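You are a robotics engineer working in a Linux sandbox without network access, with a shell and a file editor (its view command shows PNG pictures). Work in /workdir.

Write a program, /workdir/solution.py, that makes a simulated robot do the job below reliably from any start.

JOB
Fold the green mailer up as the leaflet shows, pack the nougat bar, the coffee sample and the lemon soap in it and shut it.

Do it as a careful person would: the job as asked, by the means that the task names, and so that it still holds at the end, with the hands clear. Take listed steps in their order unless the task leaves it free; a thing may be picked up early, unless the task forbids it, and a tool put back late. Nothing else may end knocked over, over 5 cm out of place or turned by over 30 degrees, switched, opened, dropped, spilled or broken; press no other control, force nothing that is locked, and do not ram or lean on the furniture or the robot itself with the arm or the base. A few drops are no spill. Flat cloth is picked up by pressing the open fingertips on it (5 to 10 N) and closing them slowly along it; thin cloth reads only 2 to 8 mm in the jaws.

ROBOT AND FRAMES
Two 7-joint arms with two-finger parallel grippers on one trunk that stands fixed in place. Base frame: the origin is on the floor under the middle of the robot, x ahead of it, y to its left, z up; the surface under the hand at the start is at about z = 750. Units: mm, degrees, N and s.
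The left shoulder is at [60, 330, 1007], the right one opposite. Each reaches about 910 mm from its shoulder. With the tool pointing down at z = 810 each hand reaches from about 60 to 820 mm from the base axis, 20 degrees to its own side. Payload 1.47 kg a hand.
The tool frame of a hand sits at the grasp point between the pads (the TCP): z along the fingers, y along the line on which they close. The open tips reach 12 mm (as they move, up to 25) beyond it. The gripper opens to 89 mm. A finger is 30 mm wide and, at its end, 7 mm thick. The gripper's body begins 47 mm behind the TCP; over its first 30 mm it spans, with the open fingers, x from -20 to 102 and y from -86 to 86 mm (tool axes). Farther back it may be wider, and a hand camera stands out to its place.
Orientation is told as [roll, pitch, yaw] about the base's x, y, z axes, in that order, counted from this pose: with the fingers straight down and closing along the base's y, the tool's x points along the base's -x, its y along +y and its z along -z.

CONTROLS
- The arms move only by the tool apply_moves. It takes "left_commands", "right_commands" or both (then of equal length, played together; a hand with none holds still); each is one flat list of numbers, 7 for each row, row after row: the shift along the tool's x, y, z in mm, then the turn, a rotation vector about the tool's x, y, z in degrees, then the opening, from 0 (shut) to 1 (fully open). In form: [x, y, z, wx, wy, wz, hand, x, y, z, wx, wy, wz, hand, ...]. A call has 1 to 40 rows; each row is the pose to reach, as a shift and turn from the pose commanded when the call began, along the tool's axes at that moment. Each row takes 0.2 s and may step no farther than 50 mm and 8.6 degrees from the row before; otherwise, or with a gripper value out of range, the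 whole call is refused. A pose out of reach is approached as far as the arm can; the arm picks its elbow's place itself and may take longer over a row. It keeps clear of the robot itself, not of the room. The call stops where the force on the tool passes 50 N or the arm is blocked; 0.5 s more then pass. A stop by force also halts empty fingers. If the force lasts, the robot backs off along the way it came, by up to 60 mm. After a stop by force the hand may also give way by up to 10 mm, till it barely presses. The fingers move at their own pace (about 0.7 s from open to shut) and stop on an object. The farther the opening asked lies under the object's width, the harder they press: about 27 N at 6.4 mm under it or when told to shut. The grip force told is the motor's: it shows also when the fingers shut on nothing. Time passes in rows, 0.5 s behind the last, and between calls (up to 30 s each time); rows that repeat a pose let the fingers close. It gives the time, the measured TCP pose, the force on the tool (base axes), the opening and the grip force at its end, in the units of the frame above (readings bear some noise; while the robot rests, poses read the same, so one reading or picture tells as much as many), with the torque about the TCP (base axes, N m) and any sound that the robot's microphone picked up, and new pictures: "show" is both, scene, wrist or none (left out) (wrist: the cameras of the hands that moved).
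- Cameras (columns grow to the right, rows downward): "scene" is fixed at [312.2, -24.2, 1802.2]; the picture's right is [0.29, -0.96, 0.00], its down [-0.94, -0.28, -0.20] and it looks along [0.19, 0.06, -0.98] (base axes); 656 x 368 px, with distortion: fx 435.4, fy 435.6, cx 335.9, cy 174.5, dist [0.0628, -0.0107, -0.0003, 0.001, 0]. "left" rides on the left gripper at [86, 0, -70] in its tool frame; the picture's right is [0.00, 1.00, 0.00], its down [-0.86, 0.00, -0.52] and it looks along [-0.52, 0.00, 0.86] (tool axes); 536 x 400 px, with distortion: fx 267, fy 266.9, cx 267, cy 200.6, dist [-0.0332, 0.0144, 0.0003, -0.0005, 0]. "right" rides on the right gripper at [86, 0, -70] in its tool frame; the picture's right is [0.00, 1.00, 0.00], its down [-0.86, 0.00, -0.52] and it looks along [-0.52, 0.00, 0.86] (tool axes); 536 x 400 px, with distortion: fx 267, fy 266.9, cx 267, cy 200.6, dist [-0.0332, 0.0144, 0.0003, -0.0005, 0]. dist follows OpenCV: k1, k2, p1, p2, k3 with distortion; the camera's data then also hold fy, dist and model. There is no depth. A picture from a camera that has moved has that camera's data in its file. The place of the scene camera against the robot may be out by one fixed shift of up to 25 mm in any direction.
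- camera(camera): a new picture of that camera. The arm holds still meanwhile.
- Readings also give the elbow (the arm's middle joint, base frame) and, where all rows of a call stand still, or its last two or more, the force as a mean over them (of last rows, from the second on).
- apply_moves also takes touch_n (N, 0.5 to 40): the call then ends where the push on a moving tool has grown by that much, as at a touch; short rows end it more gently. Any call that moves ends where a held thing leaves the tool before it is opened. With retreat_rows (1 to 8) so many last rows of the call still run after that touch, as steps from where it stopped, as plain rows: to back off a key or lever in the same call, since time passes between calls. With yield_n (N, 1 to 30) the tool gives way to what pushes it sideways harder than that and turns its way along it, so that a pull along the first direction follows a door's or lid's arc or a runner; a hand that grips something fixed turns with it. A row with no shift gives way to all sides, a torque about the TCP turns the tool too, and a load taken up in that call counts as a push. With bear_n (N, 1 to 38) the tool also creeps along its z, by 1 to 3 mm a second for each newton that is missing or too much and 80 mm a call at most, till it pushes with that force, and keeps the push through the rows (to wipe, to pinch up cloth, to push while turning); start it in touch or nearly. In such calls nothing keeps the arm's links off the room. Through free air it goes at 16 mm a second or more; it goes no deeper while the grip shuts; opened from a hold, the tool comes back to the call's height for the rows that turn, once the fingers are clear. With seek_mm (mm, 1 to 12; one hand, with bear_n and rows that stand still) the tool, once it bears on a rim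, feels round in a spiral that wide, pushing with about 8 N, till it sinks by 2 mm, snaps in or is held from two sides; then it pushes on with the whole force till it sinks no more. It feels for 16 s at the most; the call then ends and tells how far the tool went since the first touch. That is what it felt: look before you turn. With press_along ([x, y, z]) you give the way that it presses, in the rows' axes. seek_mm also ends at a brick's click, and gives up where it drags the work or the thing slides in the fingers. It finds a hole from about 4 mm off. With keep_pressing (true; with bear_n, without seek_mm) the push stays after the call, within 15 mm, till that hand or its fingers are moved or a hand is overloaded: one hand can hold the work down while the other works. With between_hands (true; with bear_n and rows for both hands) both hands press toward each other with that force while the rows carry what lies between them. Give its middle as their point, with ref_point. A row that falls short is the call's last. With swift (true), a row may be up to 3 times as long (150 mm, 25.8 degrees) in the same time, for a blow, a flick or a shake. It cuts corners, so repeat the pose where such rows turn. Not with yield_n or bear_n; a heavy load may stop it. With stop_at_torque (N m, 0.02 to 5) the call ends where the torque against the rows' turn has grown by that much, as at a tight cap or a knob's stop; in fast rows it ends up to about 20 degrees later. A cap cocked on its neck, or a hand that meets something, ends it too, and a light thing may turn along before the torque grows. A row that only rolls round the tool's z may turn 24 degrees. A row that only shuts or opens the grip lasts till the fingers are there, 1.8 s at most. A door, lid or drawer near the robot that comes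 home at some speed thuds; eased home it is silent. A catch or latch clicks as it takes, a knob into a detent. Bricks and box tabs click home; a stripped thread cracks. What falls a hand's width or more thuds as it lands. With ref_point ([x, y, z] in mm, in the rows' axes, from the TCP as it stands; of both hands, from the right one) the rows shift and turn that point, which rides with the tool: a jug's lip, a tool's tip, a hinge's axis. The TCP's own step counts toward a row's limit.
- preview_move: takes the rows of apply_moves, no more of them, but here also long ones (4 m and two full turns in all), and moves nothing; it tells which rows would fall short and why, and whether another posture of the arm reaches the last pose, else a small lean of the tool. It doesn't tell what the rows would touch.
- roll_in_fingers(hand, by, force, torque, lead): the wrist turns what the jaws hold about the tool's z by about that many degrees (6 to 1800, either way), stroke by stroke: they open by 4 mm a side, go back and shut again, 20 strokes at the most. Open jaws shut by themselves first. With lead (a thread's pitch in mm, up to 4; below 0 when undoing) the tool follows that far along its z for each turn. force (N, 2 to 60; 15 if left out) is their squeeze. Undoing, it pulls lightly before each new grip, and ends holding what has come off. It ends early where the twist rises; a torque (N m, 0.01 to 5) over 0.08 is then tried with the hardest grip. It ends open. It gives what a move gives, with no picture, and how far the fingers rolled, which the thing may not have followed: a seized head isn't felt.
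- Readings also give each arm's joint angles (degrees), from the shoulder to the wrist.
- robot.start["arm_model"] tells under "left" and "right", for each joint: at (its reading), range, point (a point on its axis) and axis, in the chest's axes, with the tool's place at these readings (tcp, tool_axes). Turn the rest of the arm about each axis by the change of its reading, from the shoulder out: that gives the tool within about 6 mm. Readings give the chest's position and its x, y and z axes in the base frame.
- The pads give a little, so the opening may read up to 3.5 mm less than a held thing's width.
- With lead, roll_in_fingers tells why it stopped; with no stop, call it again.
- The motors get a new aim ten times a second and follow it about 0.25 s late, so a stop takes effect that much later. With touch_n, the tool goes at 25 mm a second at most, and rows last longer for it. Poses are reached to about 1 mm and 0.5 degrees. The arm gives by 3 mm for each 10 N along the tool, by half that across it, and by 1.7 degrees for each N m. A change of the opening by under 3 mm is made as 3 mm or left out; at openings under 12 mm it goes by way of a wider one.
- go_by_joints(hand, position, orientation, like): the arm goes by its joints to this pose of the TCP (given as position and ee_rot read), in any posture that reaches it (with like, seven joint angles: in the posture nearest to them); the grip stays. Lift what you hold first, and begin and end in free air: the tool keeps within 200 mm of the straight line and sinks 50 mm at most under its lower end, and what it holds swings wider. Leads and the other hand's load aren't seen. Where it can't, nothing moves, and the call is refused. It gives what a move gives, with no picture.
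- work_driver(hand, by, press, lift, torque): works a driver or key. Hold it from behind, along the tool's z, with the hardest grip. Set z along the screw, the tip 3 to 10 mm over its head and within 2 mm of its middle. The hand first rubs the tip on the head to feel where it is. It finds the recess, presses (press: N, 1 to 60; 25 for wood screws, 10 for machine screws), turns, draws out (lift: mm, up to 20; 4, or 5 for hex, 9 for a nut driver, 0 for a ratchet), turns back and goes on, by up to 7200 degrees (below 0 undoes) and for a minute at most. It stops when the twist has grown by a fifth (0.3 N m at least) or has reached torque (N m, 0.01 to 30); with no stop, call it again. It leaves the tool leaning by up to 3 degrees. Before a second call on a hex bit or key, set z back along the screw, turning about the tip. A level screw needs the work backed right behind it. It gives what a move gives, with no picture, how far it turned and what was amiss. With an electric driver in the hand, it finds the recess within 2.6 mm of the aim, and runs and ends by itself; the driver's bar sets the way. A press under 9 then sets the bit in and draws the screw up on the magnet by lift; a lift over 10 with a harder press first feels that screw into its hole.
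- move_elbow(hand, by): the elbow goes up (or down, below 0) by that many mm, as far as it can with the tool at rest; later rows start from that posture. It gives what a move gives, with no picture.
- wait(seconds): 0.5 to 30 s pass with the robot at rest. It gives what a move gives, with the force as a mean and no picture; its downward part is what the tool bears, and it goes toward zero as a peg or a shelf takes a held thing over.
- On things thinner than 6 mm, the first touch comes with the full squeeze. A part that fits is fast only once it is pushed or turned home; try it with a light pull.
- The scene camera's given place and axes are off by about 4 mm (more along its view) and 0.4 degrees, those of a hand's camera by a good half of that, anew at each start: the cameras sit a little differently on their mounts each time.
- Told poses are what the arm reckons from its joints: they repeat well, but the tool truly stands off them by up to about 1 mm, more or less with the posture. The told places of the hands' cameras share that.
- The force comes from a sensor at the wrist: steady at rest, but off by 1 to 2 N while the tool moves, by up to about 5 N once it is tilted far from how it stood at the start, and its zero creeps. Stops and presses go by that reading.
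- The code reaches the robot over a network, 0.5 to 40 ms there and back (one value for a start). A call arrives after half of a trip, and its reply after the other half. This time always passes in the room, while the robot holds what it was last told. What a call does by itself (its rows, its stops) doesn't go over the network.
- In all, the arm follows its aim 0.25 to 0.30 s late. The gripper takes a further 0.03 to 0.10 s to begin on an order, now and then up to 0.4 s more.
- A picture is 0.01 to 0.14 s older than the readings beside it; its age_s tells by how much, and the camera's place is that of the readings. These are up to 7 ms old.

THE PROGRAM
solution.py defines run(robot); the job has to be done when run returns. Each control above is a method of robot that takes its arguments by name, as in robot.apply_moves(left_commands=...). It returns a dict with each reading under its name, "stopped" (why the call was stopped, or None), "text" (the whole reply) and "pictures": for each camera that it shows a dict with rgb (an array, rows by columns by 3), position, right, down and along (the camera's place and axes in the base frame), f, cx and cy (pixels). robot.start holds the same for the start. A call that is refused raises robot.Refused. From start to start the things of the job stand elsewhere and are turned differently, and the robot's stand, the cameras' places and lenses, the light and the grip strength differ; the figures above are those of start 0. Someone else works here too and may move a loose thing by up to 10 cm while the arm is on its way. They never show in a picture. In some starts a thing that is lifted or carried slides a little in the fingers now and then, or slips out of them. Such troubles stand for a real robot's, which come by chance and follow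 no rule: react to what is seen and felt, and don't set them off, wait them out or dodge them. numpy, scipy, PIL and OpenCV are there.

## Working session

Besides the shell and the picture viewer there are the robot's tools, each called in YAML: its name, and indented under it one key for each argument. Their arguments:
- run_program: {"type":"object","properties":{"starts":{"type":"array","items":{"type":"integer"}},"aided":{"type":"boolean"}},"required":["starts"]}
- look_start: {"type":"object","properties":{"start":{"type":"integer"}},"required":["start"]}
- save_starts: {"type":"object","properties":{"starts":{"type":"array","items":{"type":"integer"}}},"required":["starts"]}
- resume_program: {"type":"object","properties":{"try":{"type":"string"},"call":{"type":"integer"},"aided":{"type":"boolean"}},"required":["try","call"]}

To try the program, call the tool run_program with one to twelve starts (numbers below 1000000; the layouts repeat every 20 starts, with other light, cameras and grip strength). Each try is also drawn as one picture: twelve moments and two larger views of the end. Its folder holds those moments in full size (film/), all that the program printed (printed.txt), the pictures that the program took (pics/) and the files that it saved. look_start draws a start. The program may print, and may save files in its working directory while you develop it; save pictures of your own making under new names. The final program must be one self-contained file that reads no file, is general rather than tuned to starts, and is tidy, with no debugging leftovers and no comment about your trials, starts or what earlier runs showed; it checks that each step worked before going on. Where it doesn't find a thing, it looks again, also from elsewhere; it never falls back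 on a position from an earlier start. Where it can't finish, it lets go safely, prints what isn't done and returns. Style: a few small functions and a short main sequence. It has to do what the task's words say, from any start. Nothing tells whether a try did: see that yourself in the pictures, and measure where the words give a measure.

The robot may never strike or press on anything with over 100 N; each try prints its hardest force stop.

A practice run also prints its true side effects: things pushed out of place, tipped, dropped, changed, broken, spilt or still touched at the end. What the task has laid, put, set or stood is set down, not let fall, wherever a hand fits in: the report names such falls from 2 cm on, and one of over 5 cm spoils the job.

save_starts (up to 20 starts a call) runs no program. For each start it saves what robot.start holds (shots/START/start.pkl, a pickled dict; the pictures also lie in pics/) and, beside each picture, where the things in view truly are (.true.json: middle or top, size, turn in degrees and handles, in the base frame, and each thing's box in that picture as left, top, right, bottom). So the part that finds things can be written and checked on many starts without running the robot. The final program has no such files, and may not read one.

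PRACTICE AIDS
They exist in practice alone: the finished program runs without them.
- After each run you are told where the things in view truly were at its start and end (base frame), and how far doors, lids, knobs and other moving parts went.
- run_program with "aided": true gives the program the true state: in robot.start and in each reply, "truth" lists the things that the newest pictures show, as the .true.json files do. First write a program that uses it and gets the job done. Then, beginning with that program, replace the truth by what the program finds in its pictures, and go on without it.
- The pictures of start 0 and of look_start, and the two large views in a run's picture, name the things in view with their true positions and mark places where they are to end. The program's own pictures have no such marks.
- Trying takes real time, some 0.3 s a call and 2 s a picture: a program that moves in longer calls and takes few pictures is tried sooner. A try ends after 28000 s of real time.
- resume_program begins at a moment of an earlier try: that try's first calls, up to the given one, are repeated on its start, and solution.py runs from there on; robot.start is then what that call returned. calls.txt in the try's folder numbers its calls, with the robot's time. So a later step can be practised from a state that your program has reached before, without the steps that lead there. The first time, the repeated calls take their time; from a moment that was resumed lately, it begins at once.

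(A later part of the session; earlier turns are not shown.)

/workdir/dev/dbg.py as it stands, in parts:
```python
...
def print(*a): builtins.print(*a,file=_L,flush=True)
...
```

View /workdir/runs/023_start19/film.png

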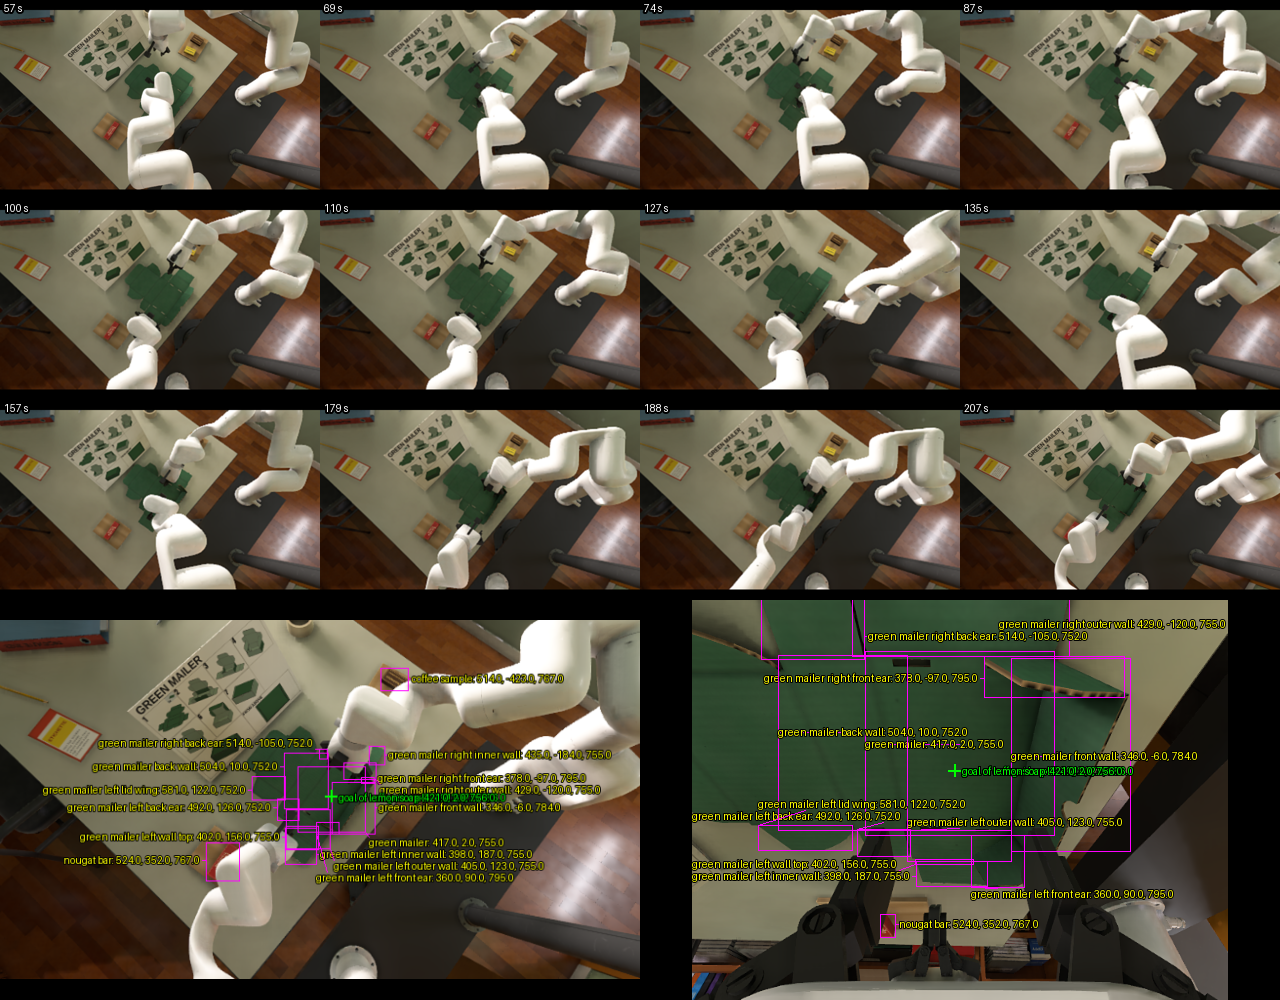

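```bash
cd /workdir && ls && cat dev/core.py
```

```text
__pycache__
dev
pics
runs
shots
solution.py
start0
v
import re

import cv2
import numpy as np
from scipy.spatial.transform import Rotation as Rot

UP = np.array([0., 0., 1.])
DOWN_AXES = np.diag([-1., 1., -1.])
FULL = 88.8


class Failed(Exception):
    """A step that could not be done."""


def turn(*rotvec):
    return Rot.from_rotvec(rotvec, degrees=True).as_matrix()


def tip_length(grip):
    """How far the fingertips reach beyond the TCP."""
    return np.interp(grip * FULL, [0, 8, 18, 31, 44, 58, 71.3, 80, 89],
                     [24.5, 25, 25.2, 24.8, 23.8, 21.6, 18.4, 15.7, 12])


def on_tip(point, grip):
    """Tool coordinates of a fingertip point: (x, which finger: -1, 1, or 0 for midway)."""
    return np.array([point[0], point[1] * (grip * FULL / 2 + 3.2), tip_length(grip)])


class Hand:
    """One arm, steered in the mailer's frame (u to the hand's own side, v toward the lid, z above the table).

    A pose is a place for a point of the fingertips, the heading of the camera side (0 outward, 90 toward
    the lid), the lean of the tool's top toward u and v, and the grip.
    """

    def __init__(self, rig, name):
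        self.rig, self.name, self.side = rig, name, 1 if name == 'right' else -1
        self.mirror = np.diag([self.side, 1., 1.])
        self.flip = np.diag([1., self.side, 1.])
        self.grip = min(1., self.read('opening') / FULL)
        self.rows, self.unsure, self.holding = [], False, False
        self.aim = self.pose()

    def read(self, what):
        return np.array(self.rig.last[f'{self.name}_{what}'], float)

    def pose(self):
        return self.read('position'), Rot.from_euler('xyz', self.read('ee_rot'), degrees=True).as_matrix() @ DOWN_AXES

    def force(self):
        return self.mirror @ self.rig.axes.T @ self.read('ft_force')

    def state(self, p, R, grip, point):
        A = self.mirror @ self.rig.axes.T @ R @ self.flip
        at = self.mirror @ self.rig.axes.T @ (p - self.rig.origin) + A @ on_tip(point, grip)
        top = -A[:, 2]
        lean = top[:2] * np.degrees(np.arccos(min(1, top[2]))) / max(np.hypot(*top[:2]), 1e-9)
        x = turn(lean[1], -lean[0], 0) @ A[:, 0]
        cut = -70 - self.side * self.rig.heading()
        return np.r_[at, (np.degrees(np.arctan2(x[1], x[0])) - cut) % 360 + cut, lean]

    def tip(self, point=(0, 0)):
        return self.state(*self.pose(), self.read('opening') / FULL, point)[:3]

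    def placed(self, q, grip, point):
        A = turn(-q[5], q[4], 0) @ turn(0, 0, q[3]) @ np.diag([1., -1., -1.])
        p = q[:3] - A @ on_tip(point, grip)
        return self.rig.origin + self.rig.axes @ self.mirror @ p, self.rig.axes @ self.mirror @ A @ self.flip

    def to(self, at=None, by=(0, 0, 0), cam=None, lean=None, grip=None, point=(0, 0), step=35, swing=7.5, rows=1):
        """Queues a straight move; what is left out stays as it is."""
        p, R, grip0 = self.rows[-1] if self.rows else (*self.aim, self.grip)
        grip = grip0 if grip is None else grip
        a = self.state(p, R, grip0, point)
        b = a.copy()
        for i, x in enumerate([*(at or [None] * 3), cam, *(lean or [None] * 2)]):
            b[i] = a[i] if x is None else x
        b[:3] += by
        angle = np.linalg.norm(b[3:] - a[3:])
        n = int(np.ceil(max(rows, np.linalg.norm(b[:3] - a[:3]) / step, angle / swing) - 1e-6))
        for k in np.arange(1, n + 1) / n:
            between = grip0 + k * (grip - grip0)
            self.rows.append((*self.placed(a + k * (b - a), between, point), between))
        return self

    def go(self, press=None, **options):
        if press is not None:
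            options['press_along'] = (self.aim[1].T @ self.rig.axes @ self.mirror @ press / np.linalg.norm(press)).tolist()
        return self.rig.play(**options)

    def bridge(self, row):
        """Three rows from where the hand stopped to a row of its way."""
        (p0, R0), (p, R, grip) = self.aim, row
        rest = Rot.from_matrix(R0.T @ R).as_rotvec(degrees=True)
        return [(p0 + k * (p - p0), R0 @ turn(*k * rest), grip) for k in (1 / 3, 2 / 3, 1)]

    def commands(self, rows):
        p0, R0 = self.aim
        return [float(x) for p, R, grip in rows
                for x in (*R0.T @ (p - p0), *Rot.from_matrix(R0.T @ R).as_rotvec(degrees=True), np.clip(grip, 0, 1))]


class Rig:
    """Both hands and the mailer's frame."""

    def __init__(self, robot):
        self.robot, self.last = robot, robot.start
        self.origin, self.axes = np.array([450., 0., 750.]), turn(0, 0, -90)
        self.left, self.right = Hand(self, 'left'), Hand(self, 'right')
        self.hands = self.left, self.right

    def heading(self):
        return np.degrees(np.arctan2(self.axes[1, 1], self.axes[0, 1]))

    def play(self, **options):
        """Runs the queued rows of both hands; tells why they ended early, if they did."""
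        todo = {h: h.rows for h in self.hands if h.rows}
        n, i = max(map(len, todo.values())), 0
        for h in todo:
            todo[h], h.rows = h.rows + h.rows[-1:] * (n - len(h.rows)), []
        while i < n:
            rows = {h: todo[h][i:i + 40] for h in todo}
            self.last = self.robot.apply_moves(**{h.name + '_commands': h.commands(rows[h]) for h in rows}, **options)
            why = self.last['stopped'] or ('out of reach' if 'out of reach' in self.last['text'] else None)
            for h in rows:
                *h.aim, h.grip = rows[h][-1]
                loaded = np.linalg.norm(h.force()) > 3
                if why or 'bear_n' in options or (h.unsure and not loaded):
                    h.aim, h.unsure = h.pose(), loaded
            if why and 'left the tool' in why and not any(h.holding for h in rows):
                i += int(re.search(r'row (\d+)', why).group(1))
                todo = {h: h.bridge(todo[h][min(i, n) - 1]) + todo[h][i:] for h in todo}
                n, i = max(map(len, todo.values())), 0
            elif why:
                return why
            else:
                i += 40
```

```bash
cd /workdir && cat dev/dbg.py dev/prim.py dev/e6.py dev/B dev/L
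```

```text
# ---- dev only
import builtins
np.set_printoptions(suppress=True,linewidth=200)
_L=open('log.txt','w')
def print(*a): builtins.print(*a,file=_L,flush=True)
_T={}
def truth(g):
    for t in g.last.get('truth',[]): _T[t['name']]=t
    return {t['name'] for t in g.last.get('truth',[])}
def true_frame(g):
    truth(g); m=_T['green mailer']; g.origin=np.array([*m['centre'][:2],750.]); g.axes=turn(0,0,m['yaw'])
def ang(n): return _T['green mailer '+n]['now']
def f3(a,d=0): return ' '.join(f'{x:.{d}f}' for x in a)
def log(g,tag='',hands='lr',point=(0,0)):
    r=g.last; o=f'{tag:8s}{r["clock"]:.0f}s'; seen=truth(g)
    for h in g.hands:
        if h.name[0] in hands: o+=f' |{h.name[0]} {f3(h.tip(point),1)} F {f3(h.force(),1)}'
    d=gap(*[(*h.pose(),h.read('opening')/FULL) for h in g.hands])
    if d<25: o+=f' GAP{d:.0f}'
    o+=' | '+' '.join(''.join(w[0] for w in k[13:].split())+f'={t["now"]:.0f}'+('' if k in seen else '?') for k,t in sorted(_T.items()) if 'now' in t and abs(t['now'])>1.5)
    m=_T.get('green mailer')
    if m:
        c=g.axes.T@(np.array(m['centre'])-g.origin); y=(m['yaw']+90-g.heading()+180)%360-180
        if np.hypot(*c[:2])>1.5 or abs(y)>.9 or m['tilt']>.9 or c[2]>2.5: o+=f' BOX {f3(c)} y{y:.0f} t{m["tilt"]:.0f}'
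    if r.get('stopped'): o+=' STOP:'+r['stopped'][11:60].replace('the force on the tool changed by as much as was asked','touch')
    print(o,' '.join(l for l in r['text'].split('\n') if 'reach' in l or 'sound' in l or 'clear' in l or 'heard' in l)[:200])
def snap(g,c='scene'):
    r=g.robot.camera(camera=c)
    if 'truth' in r: g.last['truth']=r['truth']; truth(g)
    return r
def wait(g,s): g.last=g.robot.wait(seconds=s)
_play=Rig.play
def _play2(g,**k):
    w=_play(g,**k); truth(g)
    if w and 'changed by as much' not in w:
        import sys; f=sys._getframe(1)
        while f.f_code.co_name in('go',): f=f.f_back
        print('!!',f.f_code.co_name,f.f_lineno,g.last['clock'],w[:110])
    return w
Rig.play=_play2

NOSE = (15, 0)      # the edge of the fingertips on the camera's side
HEEL = (-15, 0)


def unwind(g):
    """Turns both cameras from the robot's side to the far side."""
    for h in g.hands:
        h.to((230, -30, 280), cam=90, lean=(0, 0))
    g.play()


def hold(h, u, v, cam, lean=(0, 0), grip=1., force=25, point=(0, 0), z=3, high=90):
    """Comes down from above and keeps the card pressed on the table."""
    h.to((u, v, high), cam=cam, lean=lean, grip=grip, point=point).to((u, v, z + 6), point=point).go()
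    h.to(by=(0, 0, -12), step=2).go(touch_n=2)
    h.to(rows=6).go(press=-UP, bear_n=force, keep_pressing=True)


def let_go(h, z=90):
    h.to(by=(0, 0, 8), step=4).to((None, None, z)).go()


def scoop(h, edge, cam, grip, push=4):
    """Gets the fingers under a flat edge: one lifts it by friction, the other then takes it over lower down."""
    g = h.rig
    d = np.array([np.cos(np.radians(cam)), np.sin(np.radians(cam)), 0])
    e = np.cross(d, UP)
    w = grip * FULL / 2 + 3.2
    first, second = (15, 1), (15, -1)
    start = np.r_[edge, 0] + w * e - 9 * d
    roll = np.degrees(np.arcsin(5.5 / w)) * -e[:2]

    def bears(point):
        h.go(press=d, bear_n=push)
        return True

    h.to([*start[:2], 60], cam=cam + 7, lean=(0, 0), grip=grip, point=first).to([*start[:2], 6], point=first).go()
    h.to(by=(0, 0, -11), step=2).go(touch_n=2)
    while h.force() @ d > -2.5 and (h.tip(first) - start) @ d < 20:
        h.to(rows=3).go(press=d, bear_n=push)
    h.to(by=13 * UP, lean=list(roll), point=first, step=2, swing=3)
    if not bears(first): return False
    h.to(cam=cam, point=first, swing=3).to(cam=cam - 7, point=second, swing=3)
    if not bears(second): return False
    h.to(by=15 * UP + 4 * d, lean=list(roll - 25 * d[:2]), point=second, step=2, swing=3)
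    if not bears(second): return False
    h.to(by=5 * UP + 2 * d, cam=cam, lean=list(-45 * d[:2]), point=second, swing=3).go(); log(g,'flat',h.name[0],NOSE)
    return True


def around(v0, sense, radius, angle, off=1.5):
    """(v, z) of a point on the outer face of a wall that rises from the crease at v0."""
    c, s = np.cos(np.radians(angle)), np.sin(np.radians(angle))
    return v0 + sense * (radius * c + off * s), 1.5 + radius * s - off * c


def drag(h, origin, heading):
    g = h.rig
    hold(h, 0, 0, 90, force=12); log(g,'hold')
    goal = h.mirror @ g.axes.T @ (origin - g.origin)
    h.to([*goal[:2], None], cam=90 + h.side * (heading - g.heading()), step=8, swing=4).go(press=-UP, bear_n=12); log(g,'drag')
    let_go(h)
    g.origin, g.axes = origin, turn(0, 0, heading - 90)


def raise_walls(a, b):
    g = a.rig
    hold(b, 0, 88, 90, force=20); log(g,'hold')
    scoop(a, (0, -114), 90, .5)
    a.to((0, -100, 26), point=NOSE, step=4)
    for t in (15, 30, 45, 62):
        a.to((0, *around(59, -1, 152, t)), point=NOSE, step=8)
    a.go(); log(g,'tilt','lr',NOSE)
    for t in (45, 30, 15):
        a.to((0, *around(59, -1, 152, t)), point=NOSE, step=12)
    a.to((0, -92, 23), point=NOSE, step=12).go(); log(g,'down','lr',NOSE)
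    let_go(b, 70); log(g,'free')
    b.to((55, 40, 70), cam=0, lean=(15, 0), grip=.3).to((55, 28, 40), point=NOSE).to((55, 22, 9), point=NOSE, step=5).go(); log(g,'rock')
    hold(b, 55, 22, 0, lean=(15, 0), grip=.6, force=30, point=NOSE, high=9); log(g,'hold'); true_frame(g)
    a.to((20, -82, 25), point=NOSE, step=3)
    for t in (70, 90, 105, 120):
        a.to((25, *around(-59, -1, 42, t)), lean=(0, -35), point=NOSE, step=5)
    a.go(); log(g,'front','r',NOSE)
    a.to((25, *around(-59, -1, 42, 140)), point=NOSE, step=3).to((25, *around(-59, -1, 42, 160)), point=NOSE, step=3).go(touch_n=10); log(g,'front','r',NOSE)
    for t in (120, 100, 80, 50):
        a.to((25, *around(-59, -1, 44, t)), point=NOSE, step=10)
    a.to((25, -110, 110), point=NOSE).go(); log(g,'off','r')
    a.to((200, -60, 120)).to((190, 150, 70), cam=180, lean=(50, 0), grip=0).to((160, 187, 26), point=NOSE).to((72, 187, 26), point=NOSE, step=12).go(); log(g,'under','r',NOSE)
    sweep_lid(a, 25, 90); log(g,'up','lr',NOSE)
    sweep_lid(a, 75, 35); log(g,'down','lr',NOSE)
    let_go(b, 120); log(g,'free')


def sweep_lid(h, start, end):
    for t in np.linspace(start, end, int(abs(end - start) // 15) + 2):
        h.to((72, *around(59, 1, 128, t, 6)), point=NOSE, step=8)
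    h.go()


def set_walls(a, b):
    g = a.rig
    b.to((178, 0, 120), cam=0, lean=(15, 0)).go()
    hold(b, 178, 0, 0, lean=(15, 0), force=30, point=NOSE); log(g,'hold'); true_frame(g)
    sweep_lid(a, 50, 90); log(g,'up','r',NOSE)
    sweep_lid(a, 105, 125); log(g,'up','r',NOSE)
    sweep_lid(a, 135, 145); log(g,'up','r',NOSE)
    sweep_lid(a, 130, 55); log(g,'back','r',NOSE)
    a.to(by=(100, 0, 0)).go()
    let_go(b, 120); log(g,'free')


def fold_ear(h, sense, end):
    g = h.rig
    def at(t): return 90 + 42 * np.cos(np.radians(t)), sense * (72 - 42 * np.sin(np.radians(t))), 25
    h.to((170, sense * 105, 90), cam=180, lean=(30, 0), grip=0).to((170, sense * 105, 25)).to(at(-40)).go()
    for t in np.linspace(-20, end, 9):
        h.to(at(t), step=6)
    h.go(); log(g,'ear',h.name[0])
    for t in np.linspace(end, 45, 5):
        h.to(at(t), step=10)
    h.to((165, sense * 30, 60)).go(); log(g,'off',h.name[0])
def run(robot):
    g=Rig(robot); L,R=g.hands
    truth(g)
    if robot.start['clock']<1:
        unwind(g); true_frame(g)
        drag(L,np.array([400.,0,750]),0); true_frame(g)
    true_frame(g); raise_walls(R,L); true_frame(g)
    set_walls(R,L); true_frame(g)
    for a,b in((R,L),(L,R)):
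        a.to((200,0,130)).to((200,-60,130),cam=180,lean=(30,0))
        b.to((200,0,130)).to((200,-30,130),cam=0,lean=(15,0)).go()
        hold(b,55,0,0,lean=(15,0),grip=.7,point=NOSE); log(g,'hold'); true_frame(g)
        fold_ear(a,-1,143); fold_ear(a,1,143); snap(g,a.name)
        let_go(b,120); log(g,'free')
#!/bin/bash
cd /workdir; cat dev/core.py dev/geo.py dev/dbg.py $(for f in "$@"; do echo dev/$f.py; done) > solution.py; python3 -m py_compile solution.py
#!/bin/bash
d=$(ls -d /workdir/runs/*|tail -1); date; echo $d; cut -c1-${1:-250} $d/log.txt | grep -v "^\(chest\|left_\|right_\)"
```

run_program:
  starts: [19]
  aided: true

```text
start 19: the program ran to its end; ended at 183 s after 69 calls; force stops 0; side effects: none; picture: runs/024_start19/film.png
truly, at the start (base frame, mm): green mailer middle [435.0, 9.0, 751.0], turned -84.0 degrees; nougat bar middle [524.0, 352.0, 767.0], turned 99.0 degrees; green mailer inside top [439.0, 10.0, 753.0], turned -84.0 degrees; coffee sample middle [514.0, -423.0, 767.0], turned 5.0 degrees; lemon soap middle [499.0, -332.0, 767.0], turned 14.0 degrees; green mailer left outer wall middle [421.0, 131.0, 751.0], turned to -0.0 degrees (shut 90.0, open 0.0); green mailer left back ear middle [508.0, 134.0, 751.0], turned to 0.0 degrees (shut 90.0, open 0.0); green mailer left wall top middle [418.0, 163.0, 751.0], turned to 0.0 degrees (shut 90.0, open 0.0); green mailer left inner wall middle [414.0, 195.0, 751.0], turned to 0.0 degrees (shut 90.0, open 0.0); green mailer back wall middle [522.0, 19.0, 751.0], turned to -0.0 degrees (shut 90.0, open 0.0); green mailer left front ear middle [336.0, 115.0, 751.0], turned to -0.0 degrees (shut 90.0, open 0.0); green mailer front wall middle [348.0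, 0.0, 751.0], turned to 0.0 degrees (shut 90.0, open 0.0); green mailer left lid wing middle [598.0, 131.0, 751.0], turned to 0.0 degrees (shut 90.0, open 0.0); green mailer lid middle [608.0, 28.0, 751.0], turned to -0.0 degrees (shut 90.0, open 0.0); green mailer right inner wall middle [455.0, -176.0, 751.0], turned to 0.0 degrees (shut 90.0, open 0.0); green mailer right outer wall middle [448.0, -112.0, 751.0], turned to -0.0 degrees (shut 90.0, open 0.0)
truly, at the end (base frame, mm): green mailer middle [492.0, -21.0, 752.0], turned -88.0 degrees; nougat bar middle [524.0, 352.0, 767.0], turned 99.0 degrees; green mailer inside top [496.0, -21.0, 753.0], turned -88.0 degrees; coffee sample middle [514.0, -423.0, 767.0], turned 5.0 degrees; green mailer left front ear middle [405.0, 91.0, 767.0], turned to -0.5 degrees (shut 90.0, open 0.0); green mailer left inner wall middle [484.0, 165.0, 752.0], turned to 0.2 degrees (shut 90.0, open 0.0); green mailer right front ear middle [428.0, -120.0, 788.0], turned to 76.8 degrees (shut 90.0, open 0.0); green mailer front wall middle [409.0, -25.0, 767.0], turned to 33.5 degrees (shut 90.0, open 0.0); green mailer left wall top middle [486.0, 133.0, 752.0], turned to -0.2 degrees (shut 90.0, open 0.0); green mailer left outer wall middle [487.0, 101.0, 752.0], turned to 0.0 degrees (shut 90.0, open 0.0); green mailer right outer wall middle [497.0, -144.0, 752.0], turned to 0.0 degrees (shut 90.0, open 0.0); green mailer back wall middle [578.0, -18.0, 762.0], turned to 20.6 degrees (shut 90.0, open 0.0); green mailer right wall top middle [498.0, -176.0, 752.0], turned to -0.0 degrees (shut 90.0, open 0.0); green mailer right back ear middle [581.0, -134.0, 761.0], turned to -0.5 degrees (shut 90.0, open 0.0); green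 mailer left back ear middle [572.0, 98.0, 761.0], turned to 0.1 degrees (shut 90.0, open 0.0); green mailer right inner wall middle [499.0, -208.0, 752.0], turned to -0.0 degrees (shut 90.0, open 0.0)
truly, parts that move: green mailer left outer wall turns from 90 (shut) to 0 (open) degrees: -0 at the start, -0 to 2.1 on the way, 0 at the end; green mailer left back ear turns from 90 (shut) to 0 (open) degrees: 0 at the start, 0 to 0.1 on the way, 0.1 at the end; green mailer left wall top turns from 90 (shut) to 0 (open) degrees: 0 at the start, -0.8 to 0 on the way, -0.2 at the end; green mailer left inner wall turns from 90 (shut) to 0 (open) degrees: 0 at the start, 0 to 0.9 on the way, 0.2 at the end; green mailer back wall turns from 90 (shut) to 0 (open) degrees: -0 at the start, -0 to 59.4 on the way, 20.6 at the end; green mailer left front ear turns from 90 (shut) to 0 (open) degrees: -0 at the start, -3.3 to 0.3 on the way, -0.5 at the end; green mailer front wall turns from 90 (shut) to 0 (open) degrees: 0 at the start, 0 to 97 on the way, 33.5 at the end; green mailer left lid wing turns from 90 (shut) to 0 (open) degrees: 0 at the start, 0 to 0.1 on the way, 0.1 at the end
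```

```bash
cd /workdir && dev/L
```

```text
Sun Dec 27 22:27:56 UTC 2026
/workdir/runs/024_start19
hold    12s |l -1.1 0.7 3.0 F 3.0 -2.7 12.3 |r 236.4 -40.2 280.1 F -0.2 0.2 0.1 |  
drag    13s |l -6.2 -32.3 1.0 F 0.6 3.8 8.9 |r 236.4 -40.0 280.0 F -0.1 0.2 0.1 |  BOX 5 -28 1 y-2 t0 
hold    21s |l -2.0 89.1 2.7 F 4.3 -5.4 20.1 |r 232.7 -2.7 280.2 F 0.1 0.2 -0.3 |  
flat    37s |r 2.7 -102.0 21.8 F 0.1 -1.7 -0.9 | bw=9 fw=3 BOX 2 5 11 y0 t9 
tilt    41s |l -2.7 107.9 2.9 F 2.1 0.5 19.1 |r -0.1 -13.4 135.5 F 0.1 -1.6 -0.9 | bw=59 fw=5 low=2 BOX 2 34 53 y0 t60 
down    45s |l -2.7 107.3 2.8 F 2.1 -0.3 18.9 |r -0.7 -91.1 23.8 F -1.0 -0.3 0.0 | bw=22 low=2 row=2 BOX 3 8 24 y0 t22 
free    46s |l -0.6 87.5 58.0 F -0.1 0.3 -0.1 |r -0.3 -101.4 13.2 F -1.1 -0.2 0.0 | bw=21 BOX 0 5 23 y0 t22 
rock    51s |l 40.2 23.7 16.9 F 1.4 -0.5 8.5 |r 0.3 -101.8 11.9 F -0.5 -1.1 -2.5 | bw=21 fw=8 low=2 BOX 1 2 13 y0 t11 
hold    55s |l 38.0 34.2 3.4 F 0.9 7.4 20.2 |r 0.1 -102.4 11.9 F -0.7 -1.6 -2.3 | bw=21 fw=9 low=2 BOX -1 6 11 y1 t10 
front   60s |r 25.3 -43.4 36.4 F 0.4 -8.3 -3.1 | bw=19 fw=93 low=2 row=2 BOX 5 10 10 y11 t9 
front   64s |r 26.6 -22.2 17.4 F 1.4 -3.6 0.0 GAP20 | bw=20 fw=97 BOX 7 26 2 y22 t1 STOP:row 6 (right hand): the force on the tool changed 
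off     67s |r 24.1 -121.5 101.3 F -0.6 -0.1 -0.3 | bw=20 fw=53 BOX 7 24 1 y21 t0 
under   74s |r 72.2 186.4 26.2 F -0.4 -0.4 -0.1 | bw=20 fw=53 BOX 7 23 1 y21 t0 
up      79s |l 52.6 22.5 -21.3 F 0.3 3.0 11.1 |r 71.4 64.9 129.6 F -0.4 -0.4 0.1 | bw=20 fw=53 BOX 7 23 1 y21 t0 
down    83s |l 52.6 22.3 -21.3 F 0.2 2.7 11.3 |r 72.1 167.6 69.8 F -0.2 -0.2 0.3 | bw=20 fw=53 BOX 7 23 1 y22 t0 
free    85s |l 39.7 21.8 91.0 F -0.0 0.3 0.0 |r 81.6 167.4 58.4 F -0.3 -0.2 0.3 | bw=20 fw=53 BOX 7 22 2 y22 t0 
hold    91s |l 163.4 0.1 6.1 F 5.3 -5.5 26.1 |r 123.4 106.1 58.7 F -0.4 0.0 0.0 | bw=20 fw=53? 
up      95s |r 72.0 64.1 129.8 F -0.2 -0.2 -0.1 | bw=20 fw=53? 
up      98s |r 71.9 -10.1 109.8 F -0.4 0.2 0.3 | bw=20? fw=53 
up      101s |r 72.3 -42.0 79.8 F -0.4 -0.1 0.2 | bw=20? fw=53 
back    107s |r 72.0 137.6 102.5 F -0.2 -0.1 0.2 | bw=20 fw=53? 
free    110s |l 164.3 -1.3 112.0 F 0.4 0.1 0.0 |r 181.5 134.2 91.1 F -0.5 -0.2 0.3 | bw=20? fw=53? 
hold    118s |l 39.3 0.4 5.7 F 8.6 -3.2 25.8 |r 200.3 -59.9 129.4 F -0.1 0.3 -0.1 | bw=20 fw=53 
ear     126s |r 57.0 -45.6 25.2 F 0.0 0.9 0.1 | bw=20 fw=47 rfe=151 
off     129s |r 164.6 -29.7 60.1 F -0.1 0.4 0.0 | bw=20 fw=47 rfe=78 
ear     137s |r 56.6 47.6 25.7 F -0.2 0.4 0.0 | bw=20 fw=47 rfe=78 
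off     140s |r 165.1 30.2 60.5 F -0.4 0.3 -0.2 | bw=20 fw=47 rfe=78 
free    142s |l 40.1 0.8 120.2 F 0.4 0.1 -0.2 |r 165.0 30.8 59.7 F -0.4 0.5 -0.2 | bw=20 fw=47 rfe=78 
hold    155s |l 199.8 -60.4 129.6 F 0.3 0.1 0.3 |r 40.0 2.0 6.2 F 1.4 -5.1 24.1 | bw=20 fw=47 rfe=78 
ear     164s |l 56.9 -46.5 24.1 F 0.3 0.3 0.1 | bw=21 fw=23 rfe=77 BOX 41 39 1 y-23 t0 
off     167s |l 164.6 -29.2 59.4 F 0.3 0.0 0.0 | bw=21 fw=24 rfe=77 BOX 42 40 1 y-25 t0 
ear     176s |l 56.9 47.0 24.2 F 0.4 0.0 0.1 | bw=21 fw=24 rfe=77 BOX 42 40 1 y-25 t0 
off     180s |l 164.2 30.2 59.5 F 0.2 0.1 0.3 | bw=21 fw=24 rfe=77 BOX 42 40 1 y-25 t0 
free    183s |l 164.2 30.1 59.5 F 0.4 -0.0 0.2 |r 39.1 0.8 119.9 F -0.6 -0.0 -0.5 | bw=21 fw=34 rfe=77 BOX 41 41 2 y-25 t0 
```

View /workdir/runs/024_start19/film.png

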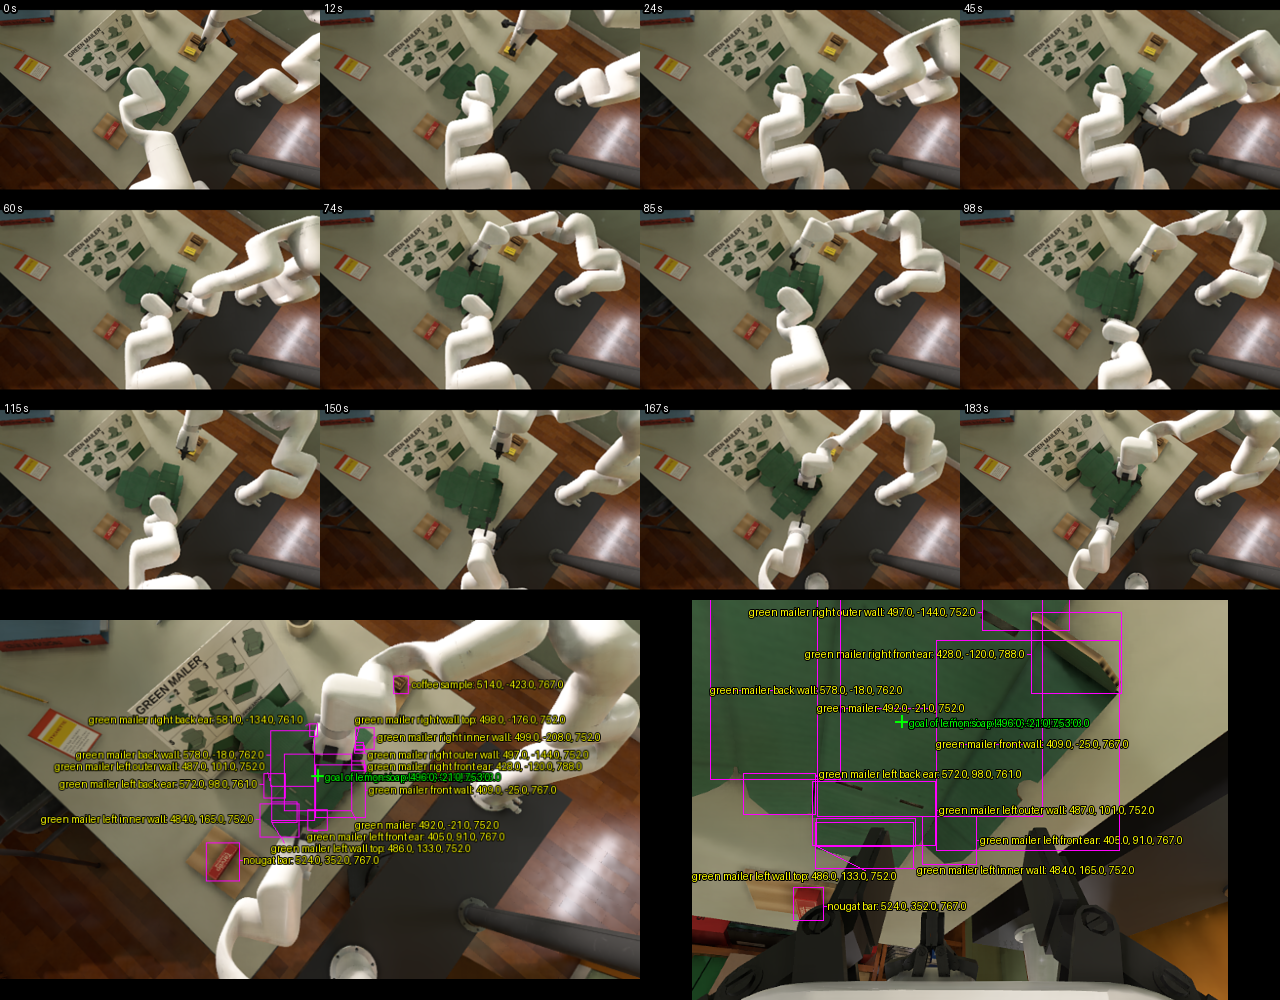

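```bash
cd /workdir && ls runs/024_start19 runs/024_start19/film; sed -n 25,42p runs/024_start19/calls.txt | cut -c1-330; cat dev/geo.py
```

```text
runs/024_start19:
calls.txt
film
film.png
log.txt
pics
printed.txt
solution.py

runs/024_start19/film:
00_0s.png
01_12s.png
02_24s.png
03_45s.png
04_60s.png
05_74s.png
06_85s.png
07_98s.png
08_115s.png
09_150s.png
10_167s.png
11_183s.png
25 54.6 s apply_moves
26 59.6 s apply_moves
27 61.7 s apply_moves
28 63.8 s apply_moves
29 67.1 s apply_moves
30 73.8 s apply_moves
31 79.2 s apply_moves
32 83.2 s apply_moves
33 84.9 s apply_moves
34 86.3 s apply_moves
35 87.6 s apply_moves
36 89.1 s apply_moves
37 90.8 s apply_moves
38 95.4 s apply_moves
39 98.3 s apply_moves
40 100.9 s apply_moves
41 107.2 s apply_moves
42 108.4 s apply_moves
from scipy.spatial import cKDTree
def tipz(op): return float(np.interp(op,[0,8,18,31,44,58,71.3,80,89],[24.5,25,25.2,24.8,23.8,21.6,18.4,15.7,12]))
def _box(x,y,z,s=7):
    g=[np.linspace(a,c,max(2,int(abs(c-a)/s)+1)) for a,c in(x,y,z)]
    G=np.stack(np.meshgrid(*g,indexing='ij'),-1); m=np.ones(G.shape[:3],bool); m[1:-1,1:-1,1:-1]=False
    return G[m]
_GC={}
def gripper_points(op):
    op=round(op/4)*4
    if op in _GC: return _GC[op]
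    t=tipz(op); h=op/2; P=[]
    ey,ez=np.interp(op,[0,44,89],[52,72,86]),np.interp(op,[0,44,89],[-38,-50,-68])
    for s in(1,-1):
        P+=[_box((-15,15),(s*h,s*(h+6.5)),(t-12,t),4),_box((-15,15),(s*h,s*(h+12.5)),(t-38,t-12),5),_box((-15,15),(s*h,s*(h+16)),(t-52,t-38))]
        for k in np.linspace(0,1,8): P.append(np.array([[x,s*((h+16)*(1-k)+ey*k),(t-44)*(1-k)+ez*k] for x in(-7,7)]))
        for k in np.linspace(0,1,6): P.append(np.array([[x,s*(50*(1-k)+ey*k),-85*(1-k)+ez*k] for x in(-7,7)]))
    for z in np.arange(-44,-151,-9):
        k=(-z-44)/106; P.append(_box((-22-16*k,30+8*k),(-54+8*k*k,54-8*k*k),(z,z)) if z==-44 else _box((-22-16*k,30+8*k),(-54+8*k*k,54-8*k*k),(z,z-1),9))
    a=np.linspace(0,2*np.pi,28)
    for z in np.arange(-150,-290,-12): r=39 if z>-190 else 48; P.append(np.c_[r*np.cos(a),r*np.sin(a),z+0*a])
    P+=[_box((72,108),(-16,16),(-100,-62)),_box((-55,-25),(-28,28),(-120,-84)),np.linspace([38,0,-122],[80,0,-92],8)]
    _GC[op]=np.vstack(P); return _GC[op]
def cloud(p,R,g): return p+gripper_points(g*88.8)@R.T
def gap(a,c):
    return cKDTree(cloud(*a)).query(cloud(*c),distance_upper_bound=80)[0].min()
```

```bash
cd /workdir && python3 -c "
from PIL import Image
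ims=[Image.open(f'runs/024_start19/film/{n}.png') for n in ['03_45s','04_60s','05_74s','06_85s']]
print(ims[0].size)
W,H=ims[0].size
o=Image.new('RGB',(1200,900))
for i,m in enumerate(ims):
    o.paste(m.crop((int(W*.3),int(H*.25),int(W*.7),int(H*.25+W*.3))).resize((600,450),Image.LANCZOS),(i%2*600,i//2*450))
o.save('v/a.png')"; cat runs/024_start19/printed.txt | head; ls runs/024_start19/pics
```

```text
(640, 400)
000_left.json
000_left.png
000_right.json
000_right.png
000_scene.json
000_scene.png
073_right.json
073_right.png
090_left.json
090_left.png
```

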